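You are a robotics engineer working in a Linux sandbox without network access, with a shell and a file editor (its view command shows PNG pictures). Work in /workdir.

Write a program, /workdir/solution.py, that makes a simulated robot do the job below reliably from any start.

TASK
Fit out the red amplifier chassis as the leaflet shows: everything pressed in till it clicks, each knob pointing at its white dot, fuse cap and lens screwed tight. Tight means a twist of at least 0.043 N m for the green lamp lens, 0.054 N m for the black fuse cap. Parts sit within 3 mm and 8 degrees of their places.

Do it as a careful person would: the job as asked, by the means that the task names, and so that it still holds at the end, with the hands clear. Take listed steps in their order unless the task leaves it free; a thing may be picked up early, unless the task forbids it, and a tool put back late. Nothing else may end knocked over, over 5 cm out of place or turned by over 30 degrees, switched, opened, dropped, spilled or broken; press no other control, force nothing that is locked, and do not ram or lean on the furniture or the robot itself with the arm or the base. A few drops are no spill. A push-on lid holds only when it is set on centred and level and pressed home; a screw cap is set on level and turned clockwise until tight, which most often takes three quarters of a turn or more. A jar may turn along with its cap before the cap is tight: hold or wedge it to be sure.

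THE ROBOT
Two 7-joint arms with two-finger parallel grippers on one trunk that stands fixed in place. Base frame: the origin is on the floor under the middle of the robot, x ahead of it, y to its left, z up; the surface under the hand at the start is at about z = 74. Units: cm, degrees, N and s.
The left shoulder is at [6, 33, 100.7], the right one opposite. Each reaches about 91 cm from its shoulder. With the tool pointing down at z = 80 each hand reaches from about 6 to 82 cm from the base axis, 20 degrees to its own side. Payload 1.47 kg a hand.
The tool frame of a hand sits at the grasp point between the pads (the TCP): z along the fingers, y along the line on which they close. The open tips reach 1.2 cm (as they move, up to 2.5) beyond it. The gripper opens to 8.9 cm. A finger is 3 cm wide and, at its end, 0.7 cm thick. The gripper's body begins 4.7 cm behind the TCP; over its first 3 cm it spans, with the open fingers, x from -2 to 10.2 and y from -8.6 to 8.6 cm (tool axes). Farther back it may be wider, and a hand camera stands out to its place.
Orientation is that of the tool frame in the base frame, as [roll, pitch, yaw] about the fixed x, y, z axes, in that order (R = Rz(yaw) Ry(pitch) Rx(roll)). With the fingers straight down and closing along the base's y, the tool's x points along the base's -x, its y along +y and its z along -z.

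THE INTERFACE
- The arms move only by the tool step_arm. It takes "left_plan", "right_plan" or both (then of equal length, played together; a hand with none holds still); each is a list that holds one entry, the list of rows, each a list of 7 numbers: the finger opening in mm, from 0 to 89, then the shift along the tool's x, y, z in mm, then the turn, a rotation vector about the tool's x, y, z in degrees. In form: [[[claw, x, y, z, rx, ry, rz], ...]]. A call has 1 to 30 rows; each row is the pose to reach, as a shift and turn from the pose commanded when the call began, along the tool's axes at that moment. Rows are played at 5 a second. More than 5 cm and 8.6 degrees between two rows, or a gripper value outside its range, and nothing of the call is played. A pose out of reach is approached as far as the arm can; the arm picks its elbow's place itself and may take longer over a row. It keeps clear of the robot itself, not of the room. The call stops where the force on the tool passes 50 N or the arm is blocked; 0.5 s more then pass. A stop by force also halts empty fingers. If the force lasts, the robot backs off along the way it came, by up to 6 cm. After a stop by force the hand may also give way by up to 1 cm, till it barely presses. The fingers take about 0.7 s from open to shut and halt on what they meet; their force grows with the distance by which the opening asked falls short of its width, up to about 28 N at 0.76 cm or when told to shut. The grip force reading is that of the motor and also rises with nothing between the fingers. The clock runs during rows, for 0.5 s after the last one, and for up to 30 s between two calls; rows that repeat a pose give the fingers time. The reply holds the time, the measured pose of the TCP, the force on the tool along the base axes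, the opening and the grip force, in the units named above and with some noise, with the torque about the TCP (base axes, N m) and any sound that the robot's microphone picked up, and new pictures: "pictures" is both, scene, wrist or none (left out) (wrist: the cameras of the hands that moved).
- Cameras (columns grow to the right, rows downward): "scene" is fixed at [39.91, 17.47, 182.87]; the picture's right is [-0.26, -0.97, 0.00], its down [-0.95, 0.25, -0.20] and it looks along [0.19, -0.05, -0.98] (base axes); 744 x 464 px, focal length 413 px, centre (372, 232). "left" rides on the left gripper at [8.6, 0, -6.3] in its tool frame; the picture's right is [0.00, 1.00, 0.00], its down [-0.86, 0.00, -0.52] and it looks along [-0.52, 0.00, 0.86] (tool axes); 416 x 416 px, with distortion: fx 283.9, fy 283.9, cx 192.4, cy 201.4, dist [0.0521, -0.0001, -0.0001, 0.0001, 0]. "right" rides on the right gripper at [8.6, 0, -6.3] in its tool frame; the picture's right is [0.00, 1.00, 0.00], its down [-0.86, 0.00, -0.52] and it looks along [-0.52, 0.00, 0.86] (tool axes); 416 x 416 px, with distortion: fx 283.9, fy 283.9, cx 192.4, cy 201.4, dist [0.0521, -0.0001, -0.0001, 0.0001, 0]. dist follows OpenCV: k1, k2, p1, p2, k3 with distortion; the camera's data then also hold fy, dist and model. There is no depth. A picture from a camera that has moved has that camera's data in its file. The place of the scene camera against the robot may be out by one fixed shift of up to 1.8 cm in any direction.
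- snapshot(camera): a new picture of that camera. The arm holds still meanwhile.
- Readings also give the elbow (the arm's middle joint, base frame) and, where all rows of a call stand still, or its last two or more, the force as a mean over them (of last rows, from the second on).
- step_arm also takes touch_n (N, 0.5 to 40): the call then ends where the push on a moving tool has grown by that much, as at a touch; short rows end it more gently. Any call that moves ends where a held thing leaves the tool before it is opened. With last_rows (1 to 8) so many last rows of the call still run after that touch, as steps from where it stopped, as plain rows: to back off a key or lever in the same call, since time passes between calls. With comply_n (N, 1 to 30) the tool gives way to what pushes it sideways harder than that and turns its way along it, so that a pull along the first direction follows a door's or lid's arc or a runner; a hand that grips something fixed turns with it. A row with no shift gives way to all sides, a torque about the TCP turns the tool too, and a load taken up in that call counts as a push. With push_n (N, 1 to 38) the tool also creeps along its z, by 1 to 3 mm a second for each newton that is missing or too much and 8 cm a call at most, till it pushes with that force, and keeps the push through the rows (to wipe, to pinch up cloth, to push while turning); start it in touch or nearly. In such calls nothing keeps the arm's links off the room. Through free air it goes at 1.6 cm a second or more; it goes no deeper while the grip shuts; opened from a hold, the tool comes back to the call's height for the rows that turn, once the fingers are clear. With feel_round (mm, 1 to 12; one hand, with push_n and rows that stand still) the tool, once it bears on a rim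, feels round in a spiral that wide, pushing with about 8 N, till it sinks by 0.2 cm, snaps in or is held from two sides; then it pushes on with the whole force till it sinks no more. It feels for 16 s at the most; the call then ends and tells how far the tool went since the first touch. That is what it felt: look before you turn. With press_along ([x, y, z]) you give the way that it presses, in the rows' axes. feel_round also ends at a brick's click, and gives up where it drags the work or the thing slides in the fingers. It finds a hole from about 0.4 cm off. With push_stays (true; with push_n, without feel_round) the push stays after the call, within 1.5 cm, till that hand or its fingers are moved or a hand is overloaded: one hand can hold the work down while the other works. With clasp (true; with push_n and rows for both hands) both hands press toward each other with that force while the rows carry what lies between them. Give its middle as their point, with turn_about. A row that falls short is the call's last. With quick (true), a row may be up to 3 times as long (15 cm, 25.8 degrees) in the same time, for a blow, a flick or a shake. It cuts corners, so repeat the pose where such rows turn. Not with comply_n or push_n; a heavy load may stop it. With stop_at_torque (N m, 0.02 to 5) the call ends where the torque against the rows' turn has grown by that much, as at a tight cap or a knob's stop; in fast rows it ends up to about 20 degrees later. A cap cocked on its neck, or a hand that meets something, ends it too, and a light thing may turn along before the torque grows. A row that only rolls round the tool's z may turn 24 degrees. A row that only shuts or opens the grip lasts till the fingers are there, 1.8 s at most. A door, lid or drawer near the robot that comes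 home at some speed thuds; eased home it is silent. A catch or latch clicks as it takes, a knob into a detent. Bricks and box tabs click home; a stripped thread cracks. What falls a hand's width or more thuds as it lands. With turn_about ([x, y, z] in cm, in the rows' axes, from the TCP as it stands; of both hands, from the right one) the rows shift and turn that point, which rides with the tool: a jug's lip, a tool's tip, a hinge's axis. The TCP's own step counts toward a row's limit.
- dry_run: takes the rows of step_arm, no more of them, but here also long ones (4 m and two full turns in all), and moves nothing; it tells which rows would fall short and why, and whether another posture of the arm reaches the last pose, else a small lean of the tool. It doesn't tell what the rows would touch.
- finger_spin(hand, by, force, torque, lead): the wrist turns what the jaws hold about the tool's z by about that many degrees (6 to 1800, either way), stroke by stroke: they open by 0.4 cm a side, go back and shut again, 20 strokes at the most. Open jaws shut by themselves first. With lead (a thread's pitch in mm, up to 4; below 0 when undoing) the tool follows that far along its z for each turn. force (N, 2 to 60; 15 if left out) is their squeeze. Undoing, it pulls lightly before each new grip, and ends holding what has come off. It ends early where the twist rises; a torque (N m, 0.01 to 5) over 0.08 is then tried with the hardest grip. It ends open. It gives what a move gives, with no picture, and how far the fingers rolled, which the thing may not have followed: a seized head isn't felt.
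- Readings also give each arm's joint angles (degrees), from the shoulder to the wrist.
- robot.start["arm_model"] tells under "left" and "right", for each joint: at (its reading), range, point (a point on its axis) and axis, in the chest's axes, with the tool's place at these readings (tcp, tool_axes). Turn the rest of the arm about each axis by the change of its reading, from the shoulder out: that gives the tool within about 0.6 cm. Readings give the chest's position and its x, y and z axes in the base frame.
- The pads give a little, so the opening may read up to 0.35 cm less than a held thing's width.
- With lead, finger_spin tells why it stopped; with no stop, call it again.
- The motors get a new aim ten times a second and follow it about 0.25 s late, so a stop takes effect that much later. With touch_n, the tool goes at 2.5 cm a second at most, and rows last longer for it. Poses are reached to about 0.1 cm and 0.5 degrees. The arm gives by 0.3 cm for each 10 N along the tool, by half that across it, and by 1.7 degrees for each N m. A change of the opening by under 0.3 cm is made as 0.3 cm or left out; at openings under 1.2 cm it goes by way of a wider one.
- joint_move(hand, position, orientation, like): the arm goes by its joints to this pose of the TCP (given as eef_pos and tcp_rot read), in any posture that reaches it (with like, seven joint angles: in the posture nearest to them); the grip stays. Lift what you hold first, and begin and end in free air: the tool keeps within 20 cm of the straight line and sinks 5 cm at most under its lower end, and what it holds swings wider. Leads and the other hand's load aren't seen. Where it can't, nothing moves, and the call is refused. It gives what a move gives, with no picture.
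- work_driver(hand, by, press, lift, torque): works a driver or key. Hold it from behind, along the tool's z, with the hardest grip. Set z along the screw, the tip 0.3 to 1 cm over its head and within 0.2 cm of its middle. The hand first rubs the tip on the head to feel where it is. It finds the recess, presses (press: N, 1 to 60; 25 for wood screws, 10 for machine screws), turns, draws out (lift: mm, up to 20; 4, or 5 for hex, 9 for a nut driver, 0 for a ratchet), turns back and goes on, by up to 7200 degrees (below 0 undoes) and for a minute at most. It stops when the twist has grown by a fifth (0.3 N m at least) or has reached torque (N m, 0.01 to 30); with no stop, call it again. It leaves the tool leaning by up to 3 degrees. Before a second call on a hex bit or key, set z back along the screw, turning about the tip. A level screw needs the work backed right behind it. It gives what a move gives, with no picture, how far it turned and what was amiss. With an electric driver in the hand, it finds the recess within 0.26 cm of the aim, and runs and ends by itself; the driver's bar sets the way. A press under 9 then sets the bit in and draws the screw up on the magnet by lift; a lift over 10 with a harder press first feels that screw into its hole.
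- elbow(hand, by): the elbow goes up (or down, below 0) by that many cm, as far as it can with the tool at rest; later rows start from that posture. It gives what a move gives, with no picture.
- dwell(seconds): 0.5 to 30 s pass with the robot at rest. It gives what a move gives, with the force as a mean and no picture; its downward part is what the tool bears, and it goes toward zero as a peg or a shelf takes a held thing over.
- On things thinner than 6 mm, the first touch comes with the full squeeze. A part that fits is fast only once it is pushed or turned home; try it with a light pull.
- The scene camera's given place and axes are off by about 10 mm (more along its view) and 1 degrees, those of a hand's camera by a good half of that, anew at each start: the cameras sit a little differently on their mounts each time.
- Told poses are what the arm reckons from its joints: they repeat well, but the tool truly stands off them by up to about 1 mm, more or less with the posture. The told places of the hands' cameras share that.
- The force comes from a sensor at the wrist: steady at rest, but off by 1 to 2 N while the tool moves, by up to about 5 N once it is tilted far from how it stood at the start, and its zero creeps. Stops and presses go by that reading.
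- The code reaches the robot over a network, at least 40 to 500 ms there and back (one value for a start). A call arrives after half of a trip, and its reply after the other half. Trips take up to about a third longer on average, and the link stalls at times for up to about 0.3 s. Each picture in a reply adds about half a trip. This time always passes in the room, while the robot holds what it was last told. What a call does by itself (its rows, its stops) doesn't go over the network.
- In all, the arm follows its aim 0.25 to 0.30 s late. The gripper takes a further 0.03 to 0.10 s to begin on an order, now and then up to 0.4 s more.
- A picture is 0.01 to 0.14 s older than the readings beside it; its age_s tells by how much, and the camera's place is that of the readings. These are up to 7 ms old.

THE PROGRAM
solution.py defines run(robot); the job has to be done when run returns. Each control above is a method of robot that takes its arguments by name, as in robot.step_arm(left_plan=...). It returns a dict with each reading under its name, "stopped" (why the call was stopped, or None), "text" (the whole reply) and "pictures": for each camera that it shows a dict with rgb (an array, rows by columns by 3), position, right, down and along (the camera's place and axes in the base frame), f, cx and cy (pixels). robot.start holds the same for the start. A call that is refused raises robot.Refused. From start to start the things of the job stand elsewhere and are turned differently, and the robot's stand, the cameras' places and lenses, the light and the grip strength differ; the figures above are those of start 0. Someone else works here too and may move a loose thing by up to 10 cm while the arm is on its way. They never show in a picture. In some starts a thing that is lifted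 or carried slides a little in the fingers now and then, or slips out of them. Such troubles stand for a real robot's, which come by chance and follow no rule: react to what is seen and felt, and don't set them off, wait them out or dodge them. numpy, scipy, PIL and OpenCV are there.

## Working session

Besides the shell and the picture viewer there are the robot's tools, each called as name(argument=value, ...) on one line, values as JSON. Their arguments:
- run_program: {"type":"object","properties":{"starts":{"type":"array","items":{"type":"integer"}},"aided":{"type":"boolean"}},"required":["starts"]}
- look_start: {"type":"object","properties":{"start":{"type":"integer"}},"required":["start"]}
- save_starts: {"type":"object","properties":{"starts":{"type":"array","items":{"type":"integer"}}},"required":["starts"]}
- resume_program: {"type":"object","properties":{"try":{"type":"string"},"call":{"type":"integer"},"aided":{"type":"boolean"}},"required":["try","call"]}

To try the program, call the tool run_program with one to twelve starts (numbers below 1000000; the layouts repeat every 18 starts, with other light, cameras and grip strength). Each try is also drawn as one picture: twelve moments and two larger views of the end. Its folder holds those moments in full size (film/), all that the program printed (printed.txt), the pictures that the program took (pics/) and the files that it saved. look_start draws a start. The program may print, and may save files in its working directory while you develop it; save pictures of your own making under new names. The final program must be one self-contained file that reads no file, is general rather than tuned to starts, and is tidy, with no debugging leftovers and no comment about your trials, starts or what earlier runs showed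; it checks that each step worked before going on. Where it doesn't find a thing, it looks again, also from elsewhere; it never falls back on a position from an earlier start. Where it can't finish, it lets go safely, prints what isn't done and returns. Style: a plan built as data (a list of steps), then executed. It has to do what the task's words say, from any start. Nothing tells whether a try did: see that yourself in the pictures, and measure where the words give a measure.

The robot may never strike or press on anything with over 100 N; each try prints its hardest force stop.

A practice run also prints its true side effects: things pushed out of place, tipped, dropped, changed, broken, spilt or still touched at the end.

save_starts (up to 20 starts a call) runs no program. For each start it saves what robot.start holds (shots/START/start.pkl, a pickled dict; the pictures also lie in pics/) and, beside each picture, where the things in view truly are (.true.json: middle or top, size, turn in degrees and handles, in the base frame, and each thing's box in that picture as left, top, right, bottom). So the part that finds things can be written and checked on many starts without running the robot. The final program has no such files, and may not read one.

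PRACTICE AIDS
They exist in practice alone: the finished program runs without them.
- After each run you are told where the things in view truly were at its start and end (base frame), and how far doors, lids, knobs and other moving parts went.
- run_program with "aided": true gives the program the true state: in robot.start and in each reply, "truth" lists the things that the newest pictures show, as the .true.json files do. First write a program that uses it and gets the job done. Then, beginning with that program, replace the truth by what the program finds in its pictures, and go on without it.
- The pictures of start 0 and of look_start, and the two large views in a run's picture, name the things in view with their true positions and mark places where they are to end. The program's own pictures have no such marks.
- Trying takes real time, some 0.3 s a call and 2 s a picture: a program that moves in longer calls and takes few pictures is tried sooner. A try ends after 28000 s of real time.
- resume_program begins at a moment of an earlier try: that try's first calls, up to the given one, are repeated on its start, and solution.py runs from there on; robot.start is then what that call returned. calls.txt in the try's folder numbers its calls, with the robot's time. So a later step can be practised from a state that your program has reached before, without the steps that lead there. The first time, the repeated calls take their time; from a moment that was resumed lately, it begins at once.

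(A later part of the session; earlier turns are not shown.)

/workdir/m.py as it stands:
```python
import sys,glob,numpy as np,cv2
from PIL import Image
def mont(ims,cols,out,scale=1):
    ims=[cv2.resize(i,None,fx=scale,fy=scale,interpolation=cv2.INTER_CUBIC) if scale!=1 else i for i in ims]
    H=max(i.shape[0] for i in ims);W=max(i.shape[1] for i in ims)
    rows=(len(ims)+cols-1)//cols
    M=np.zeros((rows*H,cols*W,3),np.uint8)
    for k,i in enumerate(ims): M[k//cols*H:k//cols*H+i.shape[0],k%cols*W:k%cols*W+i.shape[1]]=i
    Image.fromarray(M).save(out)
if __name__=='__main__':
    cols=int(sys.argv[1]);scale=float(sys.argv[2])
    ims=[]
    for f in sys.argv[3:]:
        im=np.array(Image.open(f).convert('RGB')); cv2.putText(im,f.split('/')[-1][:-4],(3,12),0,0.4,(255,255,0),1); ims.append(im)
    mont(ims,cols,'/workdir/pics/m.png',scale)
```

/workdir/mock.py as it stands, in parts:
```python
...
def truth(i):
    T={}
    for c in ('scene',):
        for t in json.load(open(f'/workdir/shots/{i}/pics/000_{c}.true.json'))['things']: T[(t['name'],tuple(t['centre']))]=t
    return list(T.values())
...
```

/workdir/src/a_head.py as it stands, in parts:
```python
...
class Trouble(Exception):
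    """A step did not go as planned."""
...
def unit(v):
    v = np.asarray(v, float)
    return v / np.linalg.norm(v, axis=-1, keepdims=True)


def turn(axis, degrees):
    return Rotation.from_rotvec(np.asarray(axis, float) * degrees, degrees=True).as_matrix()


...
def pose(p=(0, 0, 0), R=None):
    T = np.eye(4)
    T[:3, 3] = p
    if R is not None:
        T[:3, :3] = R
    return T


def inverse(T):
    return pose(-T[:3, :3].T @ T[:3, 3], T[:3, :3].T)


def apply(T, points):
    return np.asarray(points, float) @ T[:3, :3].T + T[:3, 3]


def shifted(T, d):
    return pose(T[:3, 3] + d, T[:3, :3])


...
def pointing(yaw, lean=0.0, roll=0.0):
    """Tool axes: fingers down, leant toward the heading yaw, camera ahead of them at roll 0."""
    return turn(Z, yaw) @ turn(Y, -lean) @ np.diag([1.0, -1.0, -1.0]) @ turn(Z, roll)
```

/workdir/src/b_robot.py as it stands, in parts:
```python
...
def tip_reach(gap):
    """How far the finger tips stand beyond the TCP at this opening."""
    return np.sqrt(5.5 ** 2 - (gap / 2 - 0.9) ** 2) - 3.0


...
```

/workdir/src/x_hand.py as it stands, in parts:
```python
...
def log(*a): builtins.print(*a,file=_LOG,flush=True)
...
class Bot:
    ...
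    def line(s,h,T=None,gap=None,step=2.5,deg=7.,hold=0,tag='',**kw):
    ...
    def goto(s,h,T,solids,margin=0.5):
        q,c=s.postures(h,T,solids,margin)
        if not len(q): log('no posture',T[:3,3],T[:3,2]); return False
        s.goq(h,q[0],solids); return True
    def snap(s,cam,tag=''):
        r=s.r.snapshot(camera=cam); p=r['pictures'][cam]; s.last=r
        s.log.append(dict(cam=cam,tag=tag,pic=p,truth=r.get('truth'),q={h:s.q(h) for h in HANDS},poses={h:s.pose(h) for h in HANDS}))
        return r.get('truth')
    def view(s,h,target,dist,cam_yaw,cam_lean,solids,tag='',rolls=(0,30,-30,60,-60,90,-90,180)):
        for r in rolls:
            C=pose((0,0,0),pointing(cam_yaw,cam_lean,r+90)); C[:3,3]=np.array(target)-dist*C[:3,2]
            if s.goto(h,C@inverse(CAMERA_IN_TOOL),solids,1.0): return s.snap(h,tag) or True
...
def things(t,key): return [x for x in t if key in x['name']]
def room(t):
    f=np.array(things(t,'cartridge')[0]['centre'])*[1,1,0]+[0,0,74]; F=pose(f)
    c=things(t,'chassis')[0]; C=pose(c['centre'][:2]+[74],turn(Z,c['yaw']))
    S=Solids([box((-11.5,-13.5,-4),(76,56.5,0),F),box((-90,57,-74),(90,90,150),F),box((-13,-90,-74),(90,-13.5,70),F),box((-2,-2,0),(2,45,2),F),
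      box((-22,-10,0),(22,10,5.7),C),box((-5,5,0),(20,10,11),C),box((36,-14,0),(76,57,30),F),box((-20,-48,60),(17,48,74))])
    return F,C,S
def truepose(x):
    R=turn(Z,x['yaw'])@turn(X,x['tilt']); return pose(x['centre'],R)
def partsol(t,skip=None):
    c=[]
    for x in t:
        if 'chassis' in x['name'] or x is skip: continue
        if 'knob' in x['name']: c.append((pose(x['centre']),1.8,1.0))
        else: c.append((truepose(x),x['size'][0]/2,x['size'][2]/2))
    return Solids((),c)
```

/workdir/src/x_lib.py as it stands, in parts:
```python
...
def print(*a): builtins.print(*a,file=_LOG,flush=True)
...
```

run_program(starts=[0], aided=true)

```text
start 0: the program ran to its end; ended at 37 s after 21 calls; force stops 0; side effects: none; picture: runs/010_start0/film.png
truly, at the start (base frame, cm): red amplifier chassis middle [75.2, 15.8, 79.5], turned -95.0 degrees; white cartridge fuse middle [52.5, -8.0, 75.6], turned -90.0 degrees; small preamp valve middle [63.6, 14.8, 75.0], turned -90.0 degrees; silver shielding can middle [50.0, 42.4, 75.3], turned 128.0 degrees; small preamp valve middle [44.4, 27.0, 75.0], turned -178.0 degrees; silver shielding can middle [42.4, 21.0, 75.3], turned -83.0 degrees; small preamp valve middle [45.4, 44.9, 75.0], turned -167.0 degrees; silver shielding can middle [57.3, 39.9, 75.3], turned 111.0 degrees; black-based output valve middle [52.5, 17.0, 78.8], turned -90.0 degrees; black-based output valve middle [46.9, -8.9, 75.5], turned 138.0 degrees; tan-based rectifier valve middle [60.1, -15.1, 75.8], turned -113.0 degrees; blue filter capacitor middle [52.5, -2.8, 78.1], turned -90.0 degrees; cream pointer knob middle [46.8, 22.5, 75.0], turned -161.0 degrees; cream pointer knob middle [45.8, 14.8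, 75.0], turned -97.0 degrees; cream pointer knob middle [45.0, 10.2, 75.0], turned -77.0 degrees; cream pointer knob middle [45.1, 5.4, 75.0], turned -72.0 degrees
truly, at the end (base frame, cm): red amplifier chassis middle [75.7, 15.7, 79.5], turned -96.0 degrees; small preamp valve middle [63.6, 14.8, 75.0], turned -90.0 degrees; silver shielding can middle [50.0, 42.4, 75.3], turned 128.0 degrees; small preamp valve middle [44.4, 27.0, 75.0], turned -178.0 degrees; silver shielding can middle [42.4, 21.0, 75.3], turned -83.0 degrees; small preamp valve middle [45.4, 44.9, 75.0], turned -167.0 degrees; silver shielding can middle [57.3, 39.9, 75.3], turned 111.0 degrees; black-based output valve middle [52.5, 17.0, 78.8], turned -90.0 degrees; black-based output valve middle [46.9, -8.9, 75.5], turned 138.0 degrees; tan-based rectifier valve middle [60.1, -15.1, 75.8], turned -113.0 degrees; blue filter capacitor middle [52.5, -2.8, 78.1], turned -90.0 degrees; cream pointer knob middle [46.8, 22.5, 75.0], turned -161.0 degrees; cream pointer knob middle [45.8, 14.8, 75.0], turned -97.0 degrees; cream pointer knob middle [45.0, 10.2, 75.0], turned -77.0 degrees; cream pointer knob middle [45.1, 5.4, 75.0], turned -72.0 degrees; cream pointer knob middle [44.2, 0.1, 75.0], turned -30.0 degrees
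```

```bash
cd /workdir; tail -14 runs/010_start0/log.txt | cut -c1-160
```

```text
 t 15.8 l [63.49, 36.94, 77.59] F [-0.1, 0.1, 0.1] T [-0.02, -0.01, -0.01] gap 0.0 22.4  
chassis! t 18.2 l [65.5, 36.72, 77.57] F [-0.4, 0.6, 0.4] T [-0.09, -0.01, -0.01] gap 0.0 22.7 stopped in row 9 (left hand): the force on the tool changed by as
chassis t 19.8 l [65.5, 36.72, 77.57] F [-3.0, 0.7, 1.4] T [-0.11, -0.06, -0.01] gap 0.0 22.5  
chassis t 21.3 l [65.51, 36.72, 77.57] F [-8.2, 1.0, 3.2] T [-0.12, -0.14, -0.02] gap 0.0 22.1  
chassis t 22.9 l [65.51, 36.72, 77.57] F [-11.5, 0.1, 4.6] T [-0.09, -0.2, -0.04] gap 0.0 22.1  
chassis t 24.4 l [65.51, 36.72, 77.57] F [-16.8, 0.3, 6.7] T [-0.14, -0.29, -0.05] gap 0.0 21.7  
chassis t 25.9 l [65.51, 36.72, 77.57] F [-19.4, 0.5, 7.7] T [-0.14, -0.33, -0.06] gap 0.0 22.0  
chassis t 27.5 l [65.51, 36.72, 77.57] F [-24.6, 0.6, 9.8] T [-0.04, -0.44, -0.06] gap 0.0 22.0  
chassis t 29.0 l [65.51, 36.72, 77.57] F [-27.9, -0.1, 11.0] T [-0.04, -0.5, -0.07] gap 0.0 22.3  
chassis t 30.5 l [65.66, 36.77, 77.56] F [-28.1, 0.6, 10.8] T [-0.1, -0.45, -0.08] gap 0.0 22.0  
chassis t 32.1 l [66.4, 36.89, 77.55] F [-8.7, 3.0, 2.4] T [-0.12, -0.03, -0.02] gap 0.0 22.8  
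chassis t 33.8 l [66.4, 36.89, 77.55] F [-12.1, 3.0, 3.8] T [-0.13, -0.08, -0.03] gap 0.0 21.9  
 t 34.7 l [64.97, 36.75, 77.59] F [-0.2, 0.3, 0.1] T [-0.05, -0.01, 0.0] gap 0.0 23.2  
 t 37.0 l [64.93, 36.8, 97.56] F [-0.1, 0.3, -0.1] T [-0.05, -0.01, 0.0] gap 0.0 22.3  
```

```bash
cd /workdir; cat > common.py <<'E'
import os,sys,pickle,json,time
exec(open('/workdir/src/a_head.py').read())
from m import mont
from PIL import Image
np.set_printoptions(precision=3,suppress=True,linewidth=170)
def campose(p): return pose(p['position'],np.c_[p['right'],p['down'],p['along']])
def projT(p,T,Xs):
    d=(np.asarray(Xs,float)-T[:3,3])@T[:3,:3];x=d[...,:2]/d[...,2:]
    if 'dist' in p: x=x*(1+p['dist'][0]*(x**2).sum(-1,keepdims=True))
    return x*p['f']+[p['cx'],p['cy']]
def save(im,n='m'): Image.fromarray(np.clip(im,0,255).astype(np.uint8)).save(f'/workdir/pics/{n}.png')
E
python3 - <<'E'
from common import *
L=pickle.load(open('runs/007_start0/log.pkl','rb'))
C=pose((75.2,15.8,74),turn(Z,-95))
xs,ys=np.meshgrid(np.arange(-24,24,1/30),np.arange(12,-12,-1/30))
out=[]
for i,z in ((8,4.5),):
    p=L[i]['pic'];u=projT(p,campose(p),apply(C,np.stack([xs,ys,0*xs+z],-1))).astype(np.float32)
    im=cv2.remap(p['rgb'],u[...,0],u[...,1],cv2.INTER_CUBIC)
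    for x in range(-20,21,5):
        for y in range(-10,11,5): cv2.circle(im,((x+24)*30,(12-y)*30),2,(0,255,255),-1)
    out.append(im)
ims=[cv2.resize(L[i]['pic']['rgb'],(480,480)) for i in (3,4,10)]
save(np.vstack(out+[np.hstack(ims)]))
E
```

```text
(no output)
```

View /workdir/pics/m.png

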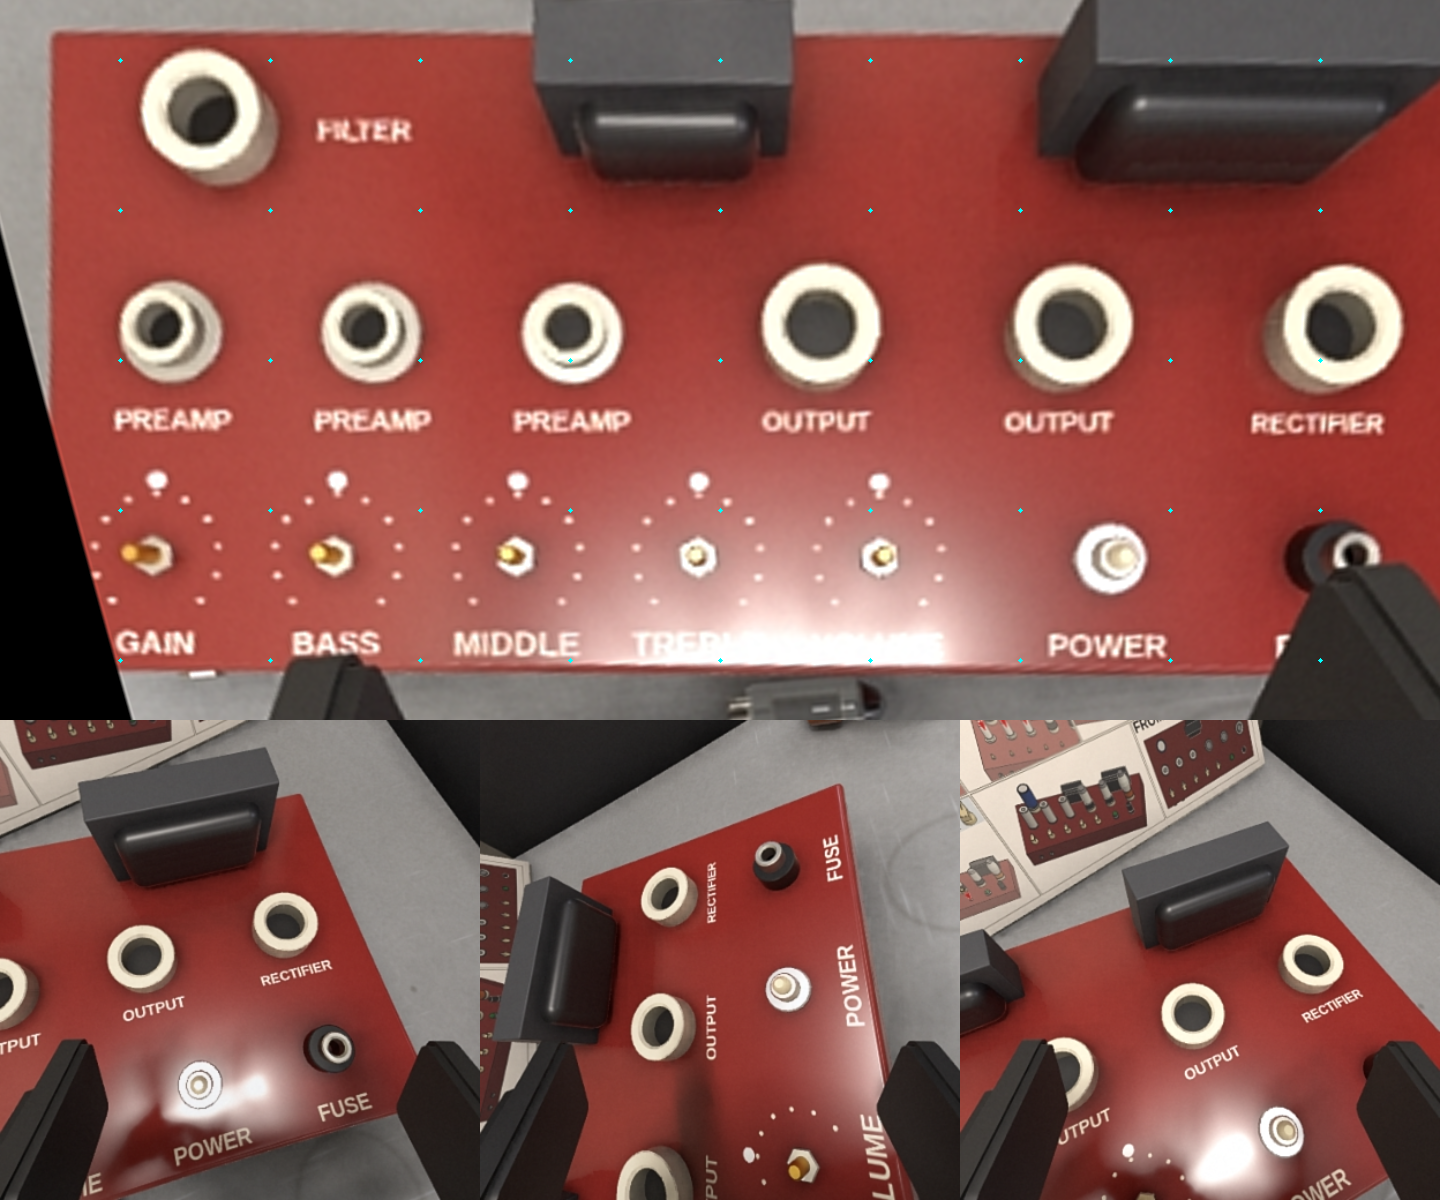

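```bash
cd /workdir; cat > ba.py <<'E'
from common import *
L=pickle.load(open('runs/007_start0/log.pkl','rb'))[:11]+[e for e in pickle.load(open('runs/006_start0/log.pkl','rb')) if e['tag']=='ch']
C0=pose((75.2,15.8,74),turn(Z,-95))
def corr(v): return pose(v[:3],turn(v[3:6],1))
def samp(p,T,Xs,ch=1):
    u=projT(p,T,Xs).astype(np.float32); g=p['rgb'][...,ch].astype(np.float32)
    return cv2.remap(g,u[...,0],u[...,1],cv2.INTER_CUBIC,borderValue=0),u
def dots(g):
    k=np.array([(g['k0']+g['dk']*i,g['ky']) for i in range(5)]); a=np.radians(np.linspace(-135,135,11))
    d=np.r_[np.c_[np.sin(a),np.cos(a)]*g['r'],[[0,g['R']]]]
    return np.c_[(k[:,None]+d).reshape(-1,2),np.full(60,g['z'])]
g=dict(k0=-18.1,dk=5.8,ky=-6.4,r=2.0,R=2.4,z=5.0); names=list(g)
v=np.zeros(6)
for it,win in enumerate((1.0,0.3,0.2,0.15)):
    obs=[]
    for n,e in enumerate(L):
        p=e['pic'];T=campose(p)@corr(v);D=dots(g)
        for i in range(5):
            s=40;xs,ys=np.meshgrid(np.arange(-4,4,1/s),np.arange(-4,4,1/s));c=np.array([g['k0']+g['dk']*i,g['ky'],g['z']])
            im,u=samp(p,T,apply(C0,c+np.stack([xs,ys,0*xs],-1)))
            tm=np.zeros_like(im)
            for j,d in enumerate(D[i*12:i*12+12]): tm+=np.hypot(xs+c[0]-d[0],ys+c[1]-d[1])<(0.25 if j==11 else 0.1)
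            hp=lambda a:cv2.GaussianBlur(a,(0,0),2)-cv2.GaussianBlur(a,(0,0),8)
            m=int(win*s);im2=hp(im);tm=hp(tm.astype(np.float32))
            r=cv2.matchTemplate(im2[50-m:-50+m or None,50-m:-50+m or None],tm[50:-50,50:-50],cv2.TM_CCOEFF_NORMED)
            y,x=np.unravel_index(r.argmax(),r.shape)
            if r.max()<0.3: continue
            off=np.array([x-m,y-m])/s
            for j,d in enumerate(D[i*12:i*12+12]):
                if j==5: continue
                q=d[:2]-c[:2]+off; w=np.hypot(xs-q[0],ys-q[1])<(0.36 if j==11 else 0.22)
                a=np.maximum(im2-0.3*im2[w].max(),0)*w
                if im2[w].max()<10: continue
                P=c+[(a*xs).sum()/a.sum(),(a*ys).sum()/a.sum(),0]; uu=projT(p,T,apply(C0,P))
                if uu.min()>5 and uu.max()<410: obs.append((n,i*12+j,*uu))
    obs=np.array(obs)
    def res(x):
        D=apply(C0,dots(dict(zip(names,x[6:12]))));D=(D-C0[:3,3])@turn(Z,x[12]).T+C0[:3,3]
        return np.concatenate([(projT(e['pic'],campose(e['pic'])@corr(x),D[obs[obs[:,0]==n,1].astype(int)])-obs[obs[:,0]==n,2:]).ravel() for n,e in enumerate(L)])
    r=least_squares(res,np.r_[v,[g[k] for k in names],0],loss='cauchy',f_scale=1)
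    v=r.x[:6];g=dict(zip(names,r.x[6:12]));C0=C0@pose(R=turn(Z,r.x[12]))
    print(len(obs),v,{k:round(float(a),3) for k,a in g.items()},r.x[12],np.median(abs(r.fun)))
f=r.fun.reshape(-1,2)
for n in range(len(L)):
    w=obs[:,0]==n
    if w.any(): print(n,w.sum(),np.median(f[w],0),np.median(abs(f[w]-np.median(f[w],0))))
pickle.dump((v,g,C0),open('cal0.pkl','wb'))
E
python3 ba.py
```

```text
142 [-0.953 -0.147  1.272 -0.106  0.237 -0.121] {'k0': -18.325, 'dk': 5.62, 'ky': -6.375, 'r': 1.951, 'R': 2.366, 'z': 5.438} -0.05877448947173199 0.1103999568944829
486 [-0.877 -0.009  1.02  -0.114 -0.071  0.032] {'k0': -18.316, 'dk': 5.583, 'ky': -6.556, 'r': 1.942, 'R': 2.359, 'z': 5.896} -0.05858591616557488 0.29752950040015946
485 [-0.876 -0.009  1.019 -0.113 -0.073  0.032] {'k0': -18.316, 'dk': 5.583, 'ky': -6.557, 'r': 1.942, 'R': 2.361, 'z': 5.897} -0.0016165761469573918 0.29821480415168367
485 [-0.876 -0.009  1.019 -0.113 -0.073  0.032] {'k0': -18.316, 'dk': 5.583, 'ky': -6.557, 'r': 1.942, 'R': 2.361, 'z': 5.897} 1.3694768840358843e-05 0.29848317850076
0 29 [ 0.057 -0.238] 0.12026427783859361
1 30 [-1.359  0.89 ] 0.1657289172886749
2 22 [-0.302  0.306] 0.09583532601570965
4 7 [1.445 0.622] 0.12430099556775076
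5 27 [-0.219  0.249] 0.13596752433255688
6 49 [0.413 0.192] 0.0742866861928988
7 38 [ 0.331 -0.062] 0.10591881552755567
8 52 [-0.191 -0.47 ] 0.08984202108504036
9 41 [ 0.267 -0.032] 0.05398054560197352
10 5 [-0.452 -0.191] 0.023543226662525285
11 29 [-0.564 -0.564] 0.13585159702387983
12 32 [0.562 0.236] 0.09466062174968215
13 52 [-0.07 -0.01] 0.13080885034364798
14 6 [ 0.222 -0.402] 0.163767455776906
15 36 [-0.27  -0.633] 0.2200139086672408
16 30 [-0.18  0.36] 0.12832251104792647
```

```bash
cd /workdir; cat > src/e4.py <<'E'
def run(robot):
  b=Bot(robot); t=robot.start['truth']; F,C,S0=room(t); f=F[:3,3]; S=S0+partsol(t)
  try:
    b.goto('right',pose((25,-25,108),pointing(30,0,0)),S)
    b.line('left',gap=0,hold=3)
    pts=[('table',(58,25,74)),('top',apply(C,(-10,-2.4,6))),('shaft',apply(C,(-12.7,-6.5,8.5))),('preamp',apply(C,(-11.3,.8,7))),('octal',apply(C,(3,.8,8))),('lamp',apply(C,(12.3,-6.5,8))),('fuseh',apply(C,(19,-6.5,9))),('rack',(52.5,31,76)),('fuse',(52.5,-8,77.2)),('knob',(44.2,15.4,76)),('outv',(52.5,17,83.1)),('rect',(52.5,3.8,85))]
    for n,p in pts:
        R=pointing(0,0,90 if n=='top' else 0); p=np.array(p,float)
        if not b.goto('left',pose(p+[0,0,5.5],R),S): continue
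        b.line('left',pose(p+[0,0,0.5],R),step=0.25,touch_n=3)
        b.line('left',hold=2)
        log('TOUCH',n,b.pose('left')[2,3]-74,b.st['left_wrist_force'])
        b.line('left',pose(p+[0,0,7],R))
    b.line('left',gap=8.9,hold=3)
    b.view('left',(55,-12,75),30,-40,10,S,'p')
  finally: b.save()
E
cat src/a_head.py src/b_robot.py src/x_hand.py src/e4.py > solution.py; python3 mock.py 14; grep 'no post' /tmp/mock/log.txt
```

```text
mock ok 60
```

run_program(starts=[14], aided=true)

```text
start 14: the program ran to its end; ended at 142 s after 60 calls; force stops 0; side effects: none; picture: runs/011_start14/film.png
truly, at the start (base frame, cm): red amplifier chassis middle [71.9, 16.7, 79.5], turned -89.0 degrees; white cartridge fuse middle [52.5, -8.0, 75.6], turned -90.0 degrees; small preamp valve middle [41.7, 26.2, 75.0], turned 58.0 degrees; silver shielding can middle [55.8, 40.6, 75.3], turned -81.0 degrees; small preamp valve middle [40.8, 33.2, 75.0], turned -149.0 degrees; silver shielding can middle [48.7, 36.0, 75.3], turned -111.0 degrees; small preamp valve middle [41.4, 44.6, 75.0], turned 116.0 degrees; silver shielding can middle [42.1, 38.9, 75.3], turned 146.0 degrees; black-based output valve middle [52.5, 17.0, 78.8], turned -90.0 degrees; black-based output valve middle [52.5, 10.4, 78.8], turned -90.0 degrees; tan-based rectifier valve middle [52.5, 3.8, 79.7], turned -90.0 degrees; blue filter capacitor middle [65.6, -14.6, 75.7], turned -155.0 degrees; cream pointer knob middle [43.8, 20.7, 75.0], turned -59.0 degrees; cream pointer knob middle [43.8, 15.0, 75.0], turned -98.0 degrees; cream pointer knob middle [44.7, 10.9, 75.0], turned -83.0 degrees; cream pointer knob middle [45.4, 4.9, 75.0], turned 175.0 degrees
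truly, at the end (base frame, cm): red amplifier chassis middle [71.9, 16.7, 79.5], turned -89.0 degrees; white cartridge fuse middle [52.5, -8.0, 75.6], turned -90.0 degrees; silver shielding can middle [55.8, 40.6, 75.3], turned -81.0 degrees; small preamp valve middle [40.8, 33.2, 75.0], turned -149.0 degrees; silver shielding can middle [48.7, 36.0, 75.3], turned -111.0 degrees; small preamp valve middle [41.4, 44.6, 75.0], turned 116.0 degrees; silver shielding can middle [42.1, 38.9, 75.3], turned 146.0 degrees; black-based output valve middle [52.5, 17.0, 78.8], turned -90.0 degrees; black-based output valve middle [52.5, 10.4, 78.8], turned -90.0 degrees; tan-based rectifier valve middle [52.5, 3.8, 79.7], turned -90.0 degrees; blue filter capacitor middle [65.6, -14.6, 75.7], turned -155.0 degrees; cream pointer knob middle [45.4, 4.9, 75.0], turned 175.0 degrees; cream pointer knob middle [45.4, -7.9, 75.0], turned -7.0 degrees; green lamp lens middle [58.2, -15.8, 74.8], turned 53.0 degrees; black fuse cap middle [50.7, -15.6, 75.2], turned -23.0 degrees
```

```bash
cd /workdir; grep TOUCH runs/011_start14/log.txt | cut -c1-160; python3 - <<'E'
import pickle
for e in pickle.load(open('/workdir/runs/011_start14/log.pkl','rb')):
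    for t in e['truth']:
        if 'lens' in t['name'] or 'fuse cap' in t['name']: print(t)
E
```

```text
TOUCH table 2.569999999999993 [-0.2, 0.3, 0.4]
TOUCH top 8.39 [-0.2, 0.1, 0.2]
TOUCH shaft 9.719999999999999 [-0.3, 0.0, 0.1]
TOUCH preamp 9.290000000000006 [-0.5, 0.3, 0.1]
TOUCH octal 9.700000000000003 [-0.4, 0.0, 0.1]
TOUCH lamp 9.099999999999994 [-0.6, 0.1, 0.0]
TOUCH fuseh 9.61 [-0.2, 0.5, 2.4]
TOUCH rack 4.159999999999997 [-0.4, 0.0, 0.3]
TOUCH fuse 5.769999999999996 [-0.3, -0.3, 0.9]
TOUCH knob 4.530000000000001 [-0.2, -1.0, 2.4]
TOUCH outv 11.659999999999997 [-0.5, -0.1, 0.2]
TOUCH rect 13.450000000000003 [-0.7, 0.1, 0.3]
```

```bash
cd /workdir; cat >> ba.py <<'E'
# circles
circ={'filter':[(-16.4,7.4,7.15,1.7,-1)],'p1':[(-17.6,.7,6.7,1.05,-1),(-17.6,.7,5.95,1.5,-1)],'p2':[(-11.4,.7,6.7,1.05,-1),(-11.4,.7,5.95,1.5,-1)],'p3':[(-5.2,.7,6.7,1.05,-1),(-5.2,.7,5.95,1.5,-1)],
 'o1':[(2.3,.7,7.15,1.7,-1)],'o2':[(9.9,.7,7.15,1.7,-1)],'r':[(17.8,.7,7.15,1.7,-1)],'lamp':[(11.2,-6.55,6.0,1.05,-1)],'fuse':[(17.8,-6.55,8.0,0.6,-1)]}
cs=np.array([c for k in circ for c in circ[k]]);nm=[k for k in circ for c in circ[k]]
a=np.radians(np.arange(0,360,10));ring=np.c_[np.cos(a),np.sin(a),0*a]
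sh=np.zeros((len(L),3));x0=np.r_[v,[g[k] for k in names],0]
for n in range(len(L)):
    w=obs[:,0]==n
    if w.any(): sh[n]=least_squares(lambda s:np.r_[(projT(L[n]['pic'],shifted(campose(L[n]['pic'])@corr(v),s),apply(C0,dots(g))[obs[w,1].astype(int)])-obs[w,2:]).ravel(),s*5],np.zeros(3),loss='cauchy').x
cams=[shifted(campose(e['pic'])@corr(v),sh[n]) for n,e in enumerate(L)]
print(sh.std(0))
for win in (0.7,0.4,0.25,0.15,0.12):
    for ci,c in enumerate(cs):
        O=[]
        for n,e in enumerate(L):
            t=np.linspace(-win,win,41);P=c[:3]+ring[:,None]*(c[3]+t)[None,:,None]
            im,u=samp(e['pic'],cams[n],apply(C0,P));gr=ndimage.gaussian_filter1d(im,0.04/(t[1]-t[0]),axis=1,order=1,mode='nearest')*c[4]/(t[1]-t[0])
            j=gr.argmax(1)
            for k in range(len(a)):
                if gr[k,j[k]]>250 and 0<j[k]<40 and u[k].min()>3 and u[k].max()<412:
                    W=apply(inverse(C0),cams[n][:3,3]);O.append((*W,*unit(P[k,j[k]]-W)))
        O=np.array(O)
        def rr(x):
            P=O[:,:3]+O[:,3:]*((x[2]-O[:,2])/O[:,5])[:,None];return np.hypot(P[:,0]-x[0],P[:,1]-x[1])-x[3]
        r=least_squares(rr,c[:4],loss='cauchy',f_scale=win/4);cs[ci,:4]=r.x
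        if win==0.12: print(nm[ci],r.x,len(O),np.median(abs(r.fun)).round(3))
pickle.dump((cams,C0),open('cams0.pkl','wb'))
ims=[]
for n,P in ((4,(17.8,-6.55,7)),(14,(17.8,-6.55,7)),(14,(11.2,-6.55,6.5)),(6,(-6.9,-6.55,6.5)),(6,(-5.2,.7,6.3)),(5,(2.3,.7,6.5)),(3,(17.8,.7,6.5)),(0,(-17.6,.7,6.3))):
    # billboard through the axis, 1 cm grid
    W=apply(inverse(C0),cams[n][:3,3]);d=unit((W-P)*[1,1,0]);rt=np.cross(Z,d);s=80
    xs,zs=np.meshgrid(np.arange(-2.5,2.5,1/s),np.arange(2.5,-2.5,-1/s))
    up=Z if n in(4,14,6,5) else -d
    u=projT(L[n]['pic'],cams[n],apply(C0,np.array([P[0],P[1],7 if up is Z else P[2]+0.5])+xs[...,None]*rt+zs[...,None]*up)).astype(np.float32)
    im=cv2.remap(L[n]['pic']['rgb'],u[...,0],u[...,1],cv2.INTER_CUBIC)
    for i in range(0,401,40):
        for j in range(0,401,40): cv2.circle(im,(i,j),1+(i==200 and j==200),(0,255,255),-1)
    ims.append(im)
mont(ims,4,'pics/m.png')
E
python3 ba.py | tail -14
```

```text
16 30 [-0.18  0.36] 0.12832251104792647
[0.026 0.033 0.026]
filter [-16.318   6.632   7.084   1.748] 268 0.012
p1 [-17.821   0.337   6.712   1.09 ] 271 0.025
p1 [-17.826   0.347   5.987   1.53 ] 284 0.011
p2 [-11.636   0.343   6.718   1.101] 345 0.023
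p2 [-11.634   0.336   6.008   1.523] 369 0.012
p3 [-5.451  0.33   6.722  1.098] 377 0.017
p3 [-5.448  0.325  6.017  1.523] 416 0.012
o1 [2.129 0.315 7.124 1.745] 390 0.012
o2 [9.607 0.305 7.129 1.749] 368 0.018
r [17.579  0.284  7.137  1.749] 259 0.018
lamp [11.098 -6.577  6.096  1.055] 291 0.024
fuse [17.569 -6.589  7.828  0.661] 158 0.012
```

View /workdir/pics/m.png

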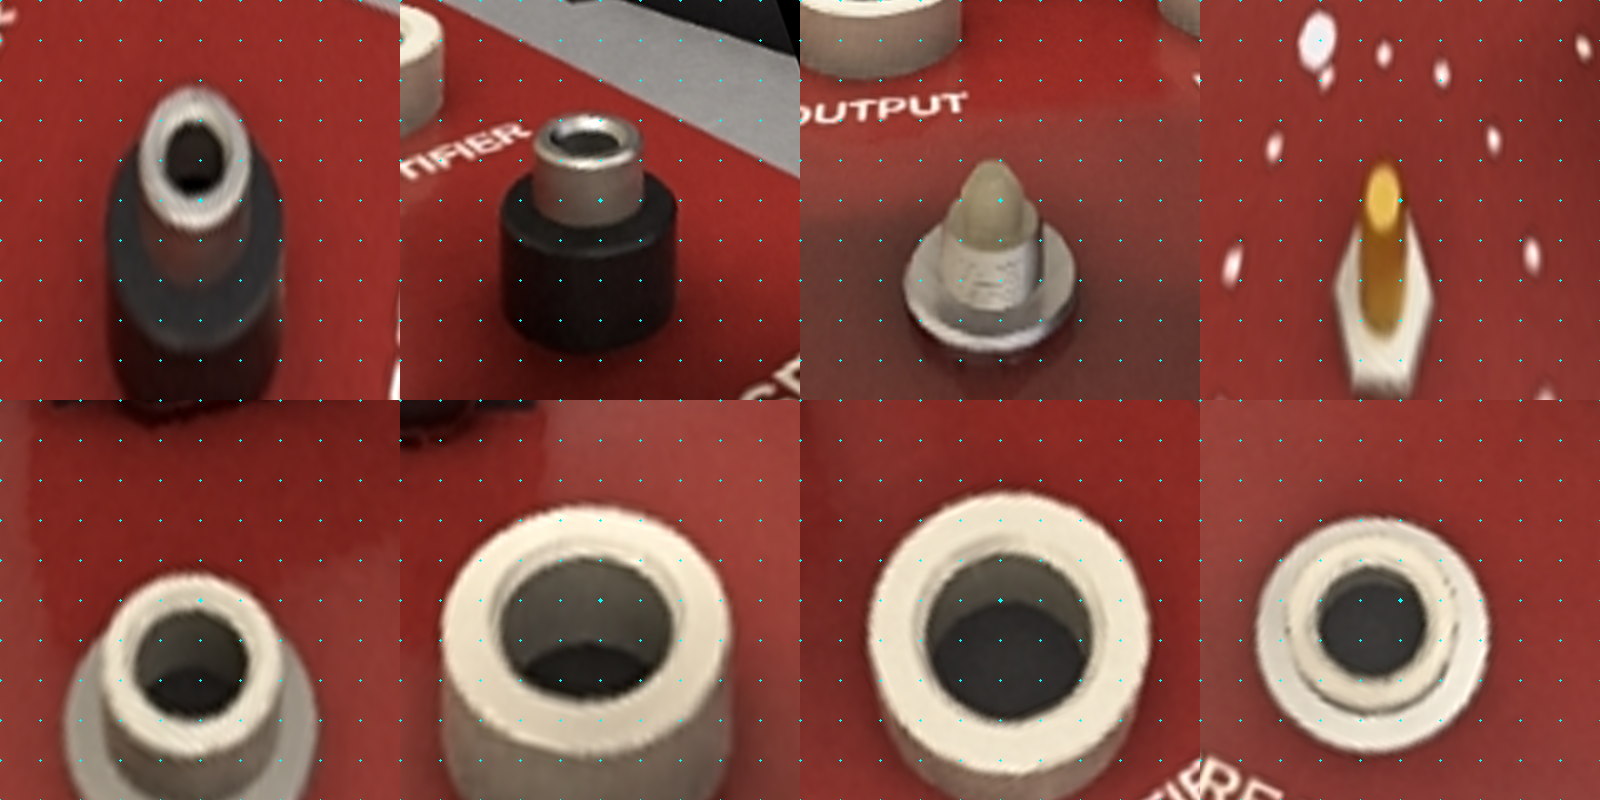

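```bash
cd /workdir; python3 - <<'E'
from common import *
L=pickle.load(open('runs/007_start0/log.pkl','rb'))[:11]+[e for e in pickle.load(open('runs/006_start0/log.pkl','rb')) if e['tag']=='ch']
cams,C0=pickle.load(open('cams0.pkl','rb'))
ims=[]
def patch(n,O,a,b,w,s):
    xs,ys=np.meshgrid(np.arange(-w,w,1/s),np.arange(w,-w,-1/s))
    u=projT(L[n]['pic'],cams[n],apply(C0,np.array(O)+xs[...,None]*a+ys[...,None]*b)).astype(np.float32)
    im=cv2.remap(L[n]['pic']['rgb'],u[...,0],u[...,1],cv2.INTER_CUBIC);im=(255*(im/255.)**0.7).astype(np.uint8)
    for i in range(0,2*w*s+1,s):
        for j in range(0,2*w*s+1,s): cv2.circle(im,(i,j),1+2*(i==w*s and j==w*s),(0,255,255),-1)
    ims.append(im)
patch(0,(-22,10,5.89),X,Y,4,50);patch(4,(22,-10,5.89),X,Y,4,50);patch(3,(22,10,5.89),X,Y,4,50);patch(7,(-22,-10,5.89),X,Y,4,50)
patch(3,(14,6,8),X,Z,8,25);patch(1,(-2,6,8),X,Z,8,25);patch(10,(14,7,11),X,Y,8,25);patch(1,(-2,7,10),X,Y,8,25)
mont(ims,4,'pics/m.png')
E
```

```text
(no output)
```

View /workdir/pics/m.png

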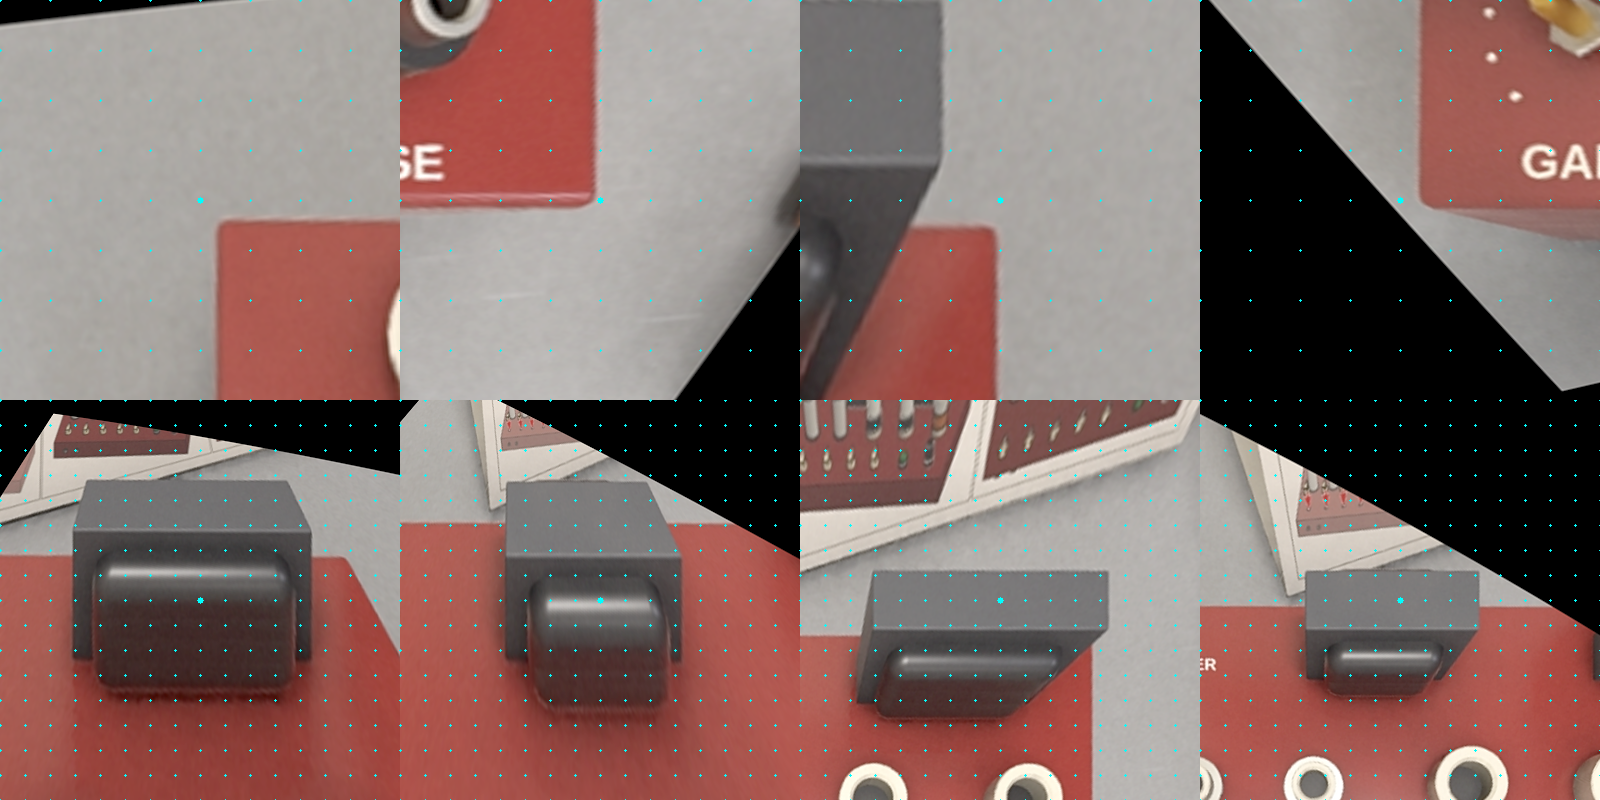

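```bash
cd /workdir; python3 - <<'E'
from common import *
from mock import truth
S=dict(cap=(-16.5,6.9),rect=(17.5,.6),o2=(9.5,.6),o1=(2,.6),p3=(-5.6,.6),p1=(-18,.6),fuse=(17.5,-6.3),lamp=(11,-6.3),k5=(3.9,-6.3),k3=(-7.3,-6.3),k1=(-18.5,-6.3))
print('                     ','     '.join(f'{k:4s}' for k in S))
for i in range(18):
    t=truth(i);c=[x for x in t if 'chassis' in x['name']][0];f=[x for x in t if 'cartr' in x['name']][0]['centre']
    C=pose(c['centre'],turn(Z,c['yaw']))
    near=min(apply(C,(a,b,0))[0] for a in(-22,22) for b in(-10,10))-f[0]-1.9
    print(f"{i:2d} y{c['yaw']:5.0f} gap{near:4.1f} {f[1]:3.0f} ",'  '.join('%3.0f/%3.0f'%(np.hypot(*(apply(C,(*p,0))[:2]-(6,33))),np.hypot(*(apply(C,(*p,0))[:2]-(6,-33)))) for p in S.values()))
E
```

```text
                      cap      rect     o2       o1       p3       p1       fuse     lamp     k5       k3       k1  
 0 y  -95 gap 8.9  -8   78/101   77/ 75   74/ 79   72/ 84   71/ 89   71/ 98   70/ 69   68/ 73   66/ 77   64/ 85   65/ 94
 1 y   88 gap 6.8  -3   65/ 70   66/ 98   66/ 92   66/ 87   67/ 82   71/ 75   73/103   73/ 98   73/ 93   74/ 86   78/ 80
 2 y  100 gap 6.5  -8   83/ 81   75/ 99   77/ 95   79/ 92   83/ 89   89/ 86   82/105   83/102   85/ 99   89/ 96   95/ 93
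 3 y -110 gap 2.4  -3   85/109   73/ 77   73/ 84   74/ 90   75/ 96   80/107   66/ 73   66/ 78   67/ 84   69/ 94   74/104
 4 y  -90 gap 3.4  -8   79/101   81/ 78   78/ 81   76/ 85   74/ 89   72/ 97   75/ 72   72/ 75   70/ 78   67/ 85   66/ 92
 5 y  -92 gap 7.4  -8   74/ 99   75/ 74   72/ 78   70/ 82   68/ 87   68/ 96   69/ 68   66/ 71   64/ 76   61/ 83   61/ 91
 6 y  -87 gap 2.6  -8   78/100   83/ 79   79/ 82   76/ 85   74/ 89   72/ 96   77/ 72   74/ 75   71/ 78   67/ 84   65/ 91
 7 y   84 gap 8.5  -3   73/ 73   75/100   75/ 95   75/ 89   76/ 85   80/ 78   82/105   82/101   82/ 96   84/ 89   86/ 84
 8 y  -80 gap 5.5   2   77/105   82/ 85   78/ 87   75/ 90   73/ 94   70/100   76/ 78   72/ 80   69/ 83   65/ 88   63/ 95
 9 y  -78 gap 4.8  -8   81/104   89/ 88   84/ 89   81/ 91   78/ 94   74/100   83/ 81   79/ 82   76/ 84   71/ 89   68/ 94
10 y  -90 gap 7.7  -3   83/107   84/ 83   81/ 87   79/ 91   77/ 95   77/103   77/ 77   75/ 80   72/ 84   70/ 91   70/ 98
11 y -101 gap 5.7  -8   79/ 96   78/ 69   75/ 74   74/ 79   72/ 84   73/ 93   72/ 64   69/ 68   67/ 72   65/ 80   66/ 89
12 y -105 gap 4.8  -8   81/ 95   79/ 68   76/ 73   75/ 78   74/ 83   75/ 92   72/ 62   70/ 66   68/ 71   67/ 80   68/ 89
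13 y  -92 gap 8.8   2   76/105   73/ 78   71/ 83   69/ 88   69/ 93   70/102   67/ 73   65/ 77   63/ 81   62/ 89   63/ 98
14 y  -89 gap 7.1  -8   73/ 98   75/ 74   71/ 78   69/ 82   67/ 86   66/ 95   69/ 68   66/ 71   63/ 75   60/ 82   59/ 90
15 y  -91 gap 5.1  -3   76/104   75/ 78   73/ 82   71/ 87   70/ 92   70/100   69/ 72   67/ 76   65/ 80   63/ 88   63/ 96
16 y   92 gap12.4   2   76/ 80   76/104   76/ 99   76/ 95   78/ 91   82/ 85   83/110   83/106   83/102   85/ 96   89/ 91
17 y  -96 gap 4.5  -8   79/ 99   79/ 74   76/ 78   74/ 82   73/ 87   73/ 96   73/ 68   70/ 71   68/ 76   66/ 83   66/ 91
```

```bash
cd /workdir; cat > src/x_exp.py <<'E'
SEAT=dict(cap=(-16.5,6.9,7.1),rect=(17.5,.6,7.1),o2=(9.5,.6,7.1),o1=(2,.6,7.1),p3=(-5.6,.6,6.7),p2=(-11.8,.6,6.7),p1=(-18,.6,6.7),fuse=(17.5,-6.3,7.1),lamp=(11,-6.3,6.55),**{f'k{i+1}':(-18.5+5.6*i,-6.3,7.15) for i in range(5)})
def foot(x):
    T=truepose(x); return T@pose((0,0,-x['size'][2]/2))
def grasp(s,lean,k,gap,roll=0):
    "tool in part frame: fingers lean toward +x"
    R=pointing(0,lean,roll); return pose(np.array([0,0,s])+R[:,2]*(k-tip_reach(gap)),R)
def pick(b,h,T,w,S,open_=1.6):
    b.line(h,gap=w+open_,hold=2)
    if not b.goto(h,shifted(T,-T[:3,2]*5+Z*2),S,0.2): raise Trouble('pick')
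    b.line(h,shifted(T,-T[:3,2]*3))
    b.line(h,T,step=0.5,touch_n=6,tag='down')
    b.line(h,gap=max(w-1,0),hold=4,tag='grip'); b.snap(h,'held')
    b.line(h,shifted(b.cmd[h],Z*3),step=1); b.line(h,shifted(b.cmd[h],Z*10)); b.snap(h,'held')
def steps(b,h,d,n,tag,lim=32):
    for i in range(n):
        b.line(h,shifted(b.cmd[h],d),hold=2,tag=tag)
        if abs(b.st[h+'_wrist_force'][2])>lim or b.st['stopped'] or 'click' in b.st['text']: break
def release(b,h,w):
    b.line(h,gap=w+1.6,hold=3,tag='open'); b.line(h,shifted(b.cmd[h],-b.cmd[h][:3,2]*6)); b.snap(h,'done');b.line(h,shifted(b.cmd[h],Z*8))
def show(b,key):
    for x in things(b.snap('scene'),key): log('  TRUTH',x['name'],x['centre'],x['yaw'],x['tilt'])
E
cat > src/e4.py <<'E'
def run(robot):
  b=Bot(robot); t=robot.start['truth']; F,C,S0=room(t); h='left'
  try:
    b.goto('right',pose((25,-25,108),pointing(30,0,0)),S0)
    for key,idx,seat,s,w,off in (('rectifier',0,'rect',6.5,3.9,0.0),('output',1,'o2',6,3.0,0.2),('output',0,'o1',6,3.0,0.35)):
        x=things(t,key)[idx]; S=S0+partsol(t,x); G=grasp(s,35,1.5,w)
        pick(b,h,pose(foot(x)[:3,3],turn(Z,-25))@G,w,S)
        T=pose(apply(C,SEAT[seat])+[0,off,0],turn(Z,-25))@G
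        b.goto(h,shifted(T,Z*8),S0); b.line(h,shifted(T,Z*1)); b.snap(h,'over'); log('mouth z',T[:3,3])
        b.line(h,shifted(T,-Z*1.5),step=0.2,touch_n=3,tag='touch')
        if off==0: steps(b,h,-Z*0.15,16,'push')
        else:
            b.line(h,hold=3,push_n=30,feel_round=4,press_along=(T[:3,:3].T@-Z).tolist(),tag='feel'); log(b.st['stopped'])
        b.snap(h,'in'); release(b,h,w); show(b,key)
    log(apply(C,[SEAT[k] for k in('rect','o2','o1')]))
  finally: b.save()
E
cat src/a_head.py src/b_robot.py src/x_hand.py src/x_exp.py src/e4.py > solution.py; python3 mock.py 14; grep 'no post' /tmp/mock/log.txt
```

```text
mock ok 79
```

run_program(starts=[14], aided=true)

```text
start 14: the program crashed; ended at 80 s after 49 calls; force stops 0; side effects: va output1 is still touched; picture: runs/012_start14/film.png
truly, at the start (base frame, cm): red amplifier chassis middle [71.9, 16.7, 79.5], turned -89.0 degrees; white cartridge fuse middle [52.5, -8.0, 75.6], turned -90.0 degrees; small preamp valve middle [41.7, 26.2, 75.0], turned 58.0 degrees; silver shielding can middle [55.8, 40.6, 75.3], turned -81.0 degrees; small preamp valve middle [40.8, 33.2, 75.0], turned -149.0 degrees; silver shielding can middle [48.7, 36.0, 75.3], turned -111.0 degrees; small preamp valve middle [41.4, 44.6, 75.0], turned 116.0 degrees; silver shielding can middle [42.1, 38.9, 75.3], turned 146.0 degrees; black-based output valve middle [52.5, 17.0, 78.8], turned -90.0 degrees; black-based output valve middle [52.5, 10.4, 78.8], turned -90.0 degrees; tan-based rectifier valve middle [52.5, 3.8, 79.7], turned -90.0 degrees; blue filter capacitor middle [65.6, -14.6, 75.7], turned -155.0 degrees; cream pointer knob middle [43.8, 20.7, 75.0], turned -59.0 degrees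; cream pointer knob middle [43.8, 15.0, 75.0], turned -98.0 degrees; cream pointer knob middle [44.7, 10.9, 75.0], turned -83.0 degrees; cream pointer knob middle [45.4, 4.9, 75.0], turned 175.0 degrees
truly, at the end (base frame, cm): red amplifier chassis middle [71.9, 16.7, 79.5], turned -89.0 degrees; white cartridge fuse middle [52.5, -8.0, 75.6], turned -90.0 degrees; small preamp valve middle [41.7, 26.2, 75.0], turned 58.0 degrees; silver shielding can middle [55.8, 40.6, 75.3], turned -81.0 degrees; silver shielding can middle [48.7, 36.0, 75.3], turned -111.0 degrees; small preamp valve middle [41.4, 44.6, 75.0], turned 116.0 degrees; black-based output valve middle [52.5, 17.0, 78.8], turned -90.0 degrees; black-based output valve middle [52.5, 10.3, 91.8], turned -90.0 degrees; tan-based rectifier valve middle [73.0, -1.0, 85.6], turned -91.0 degrees; blue filter capacitor middle [65.6, -14.6, 75.7], turned -155.0 degrees; cream pointer knob middle [43.8, 20.7, 75.0], turned -59.0 degrees; cream pointer knob middle [43.8, 15.0, 75.0], turned -98.0 degrees; cream pointer knob middle [44.7, 10.9, 75.0], turned -83.0 degrees; cream pointer knob middle [45.4, 4.9, 75.0], turned 175.0 degrees; cream pointer knob middle [45.4, -7.9, 75.0], turned -7.0 degrees; green lamp lens middle [58.2, -15.8, 74.8], turned 53.0 degrees
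Traceback (most recent call last):
  File "solution.py", line 414, in run
    b.goto(h,shifted(T,Z*8),S0); b.line(h,shifted(T,Z*1)); b.snap(h,'over'); log('mouth z',T[:3,3])
    ~~~~~~^^^^^^^^^^^^^^^^^^^^^
  File "solution.py", line 359, in goto
    s.goq(h,q[0],solids); return True
    ~~~~~^^^^^^^^^^^^^^^
  File "solution.py", line 350, in goq
    try: s.st=s.r.joint_move(hand=h,position=T[:3,3].tolist(),orientation=Rotation.from_matrix(T[:3,:3]).as_euler('xyz',degrees=True).tolist(),like=v.tolist())
              ~~~~~~~~~~~~~~^^^^^^^^^^^^^^^^^^^^^^^^^^^^^^^^^^^^^^^^^^^^^^^^^^^^^^^^^^^^^^^^^^^^^^^^^^^^^^^^^^^^^^^^^^^^^^^^^^^^^^^^^^^^^^^^^^^^^^^^^^^^^^^^^^^
Refused: it found no way there; nothing moved
```

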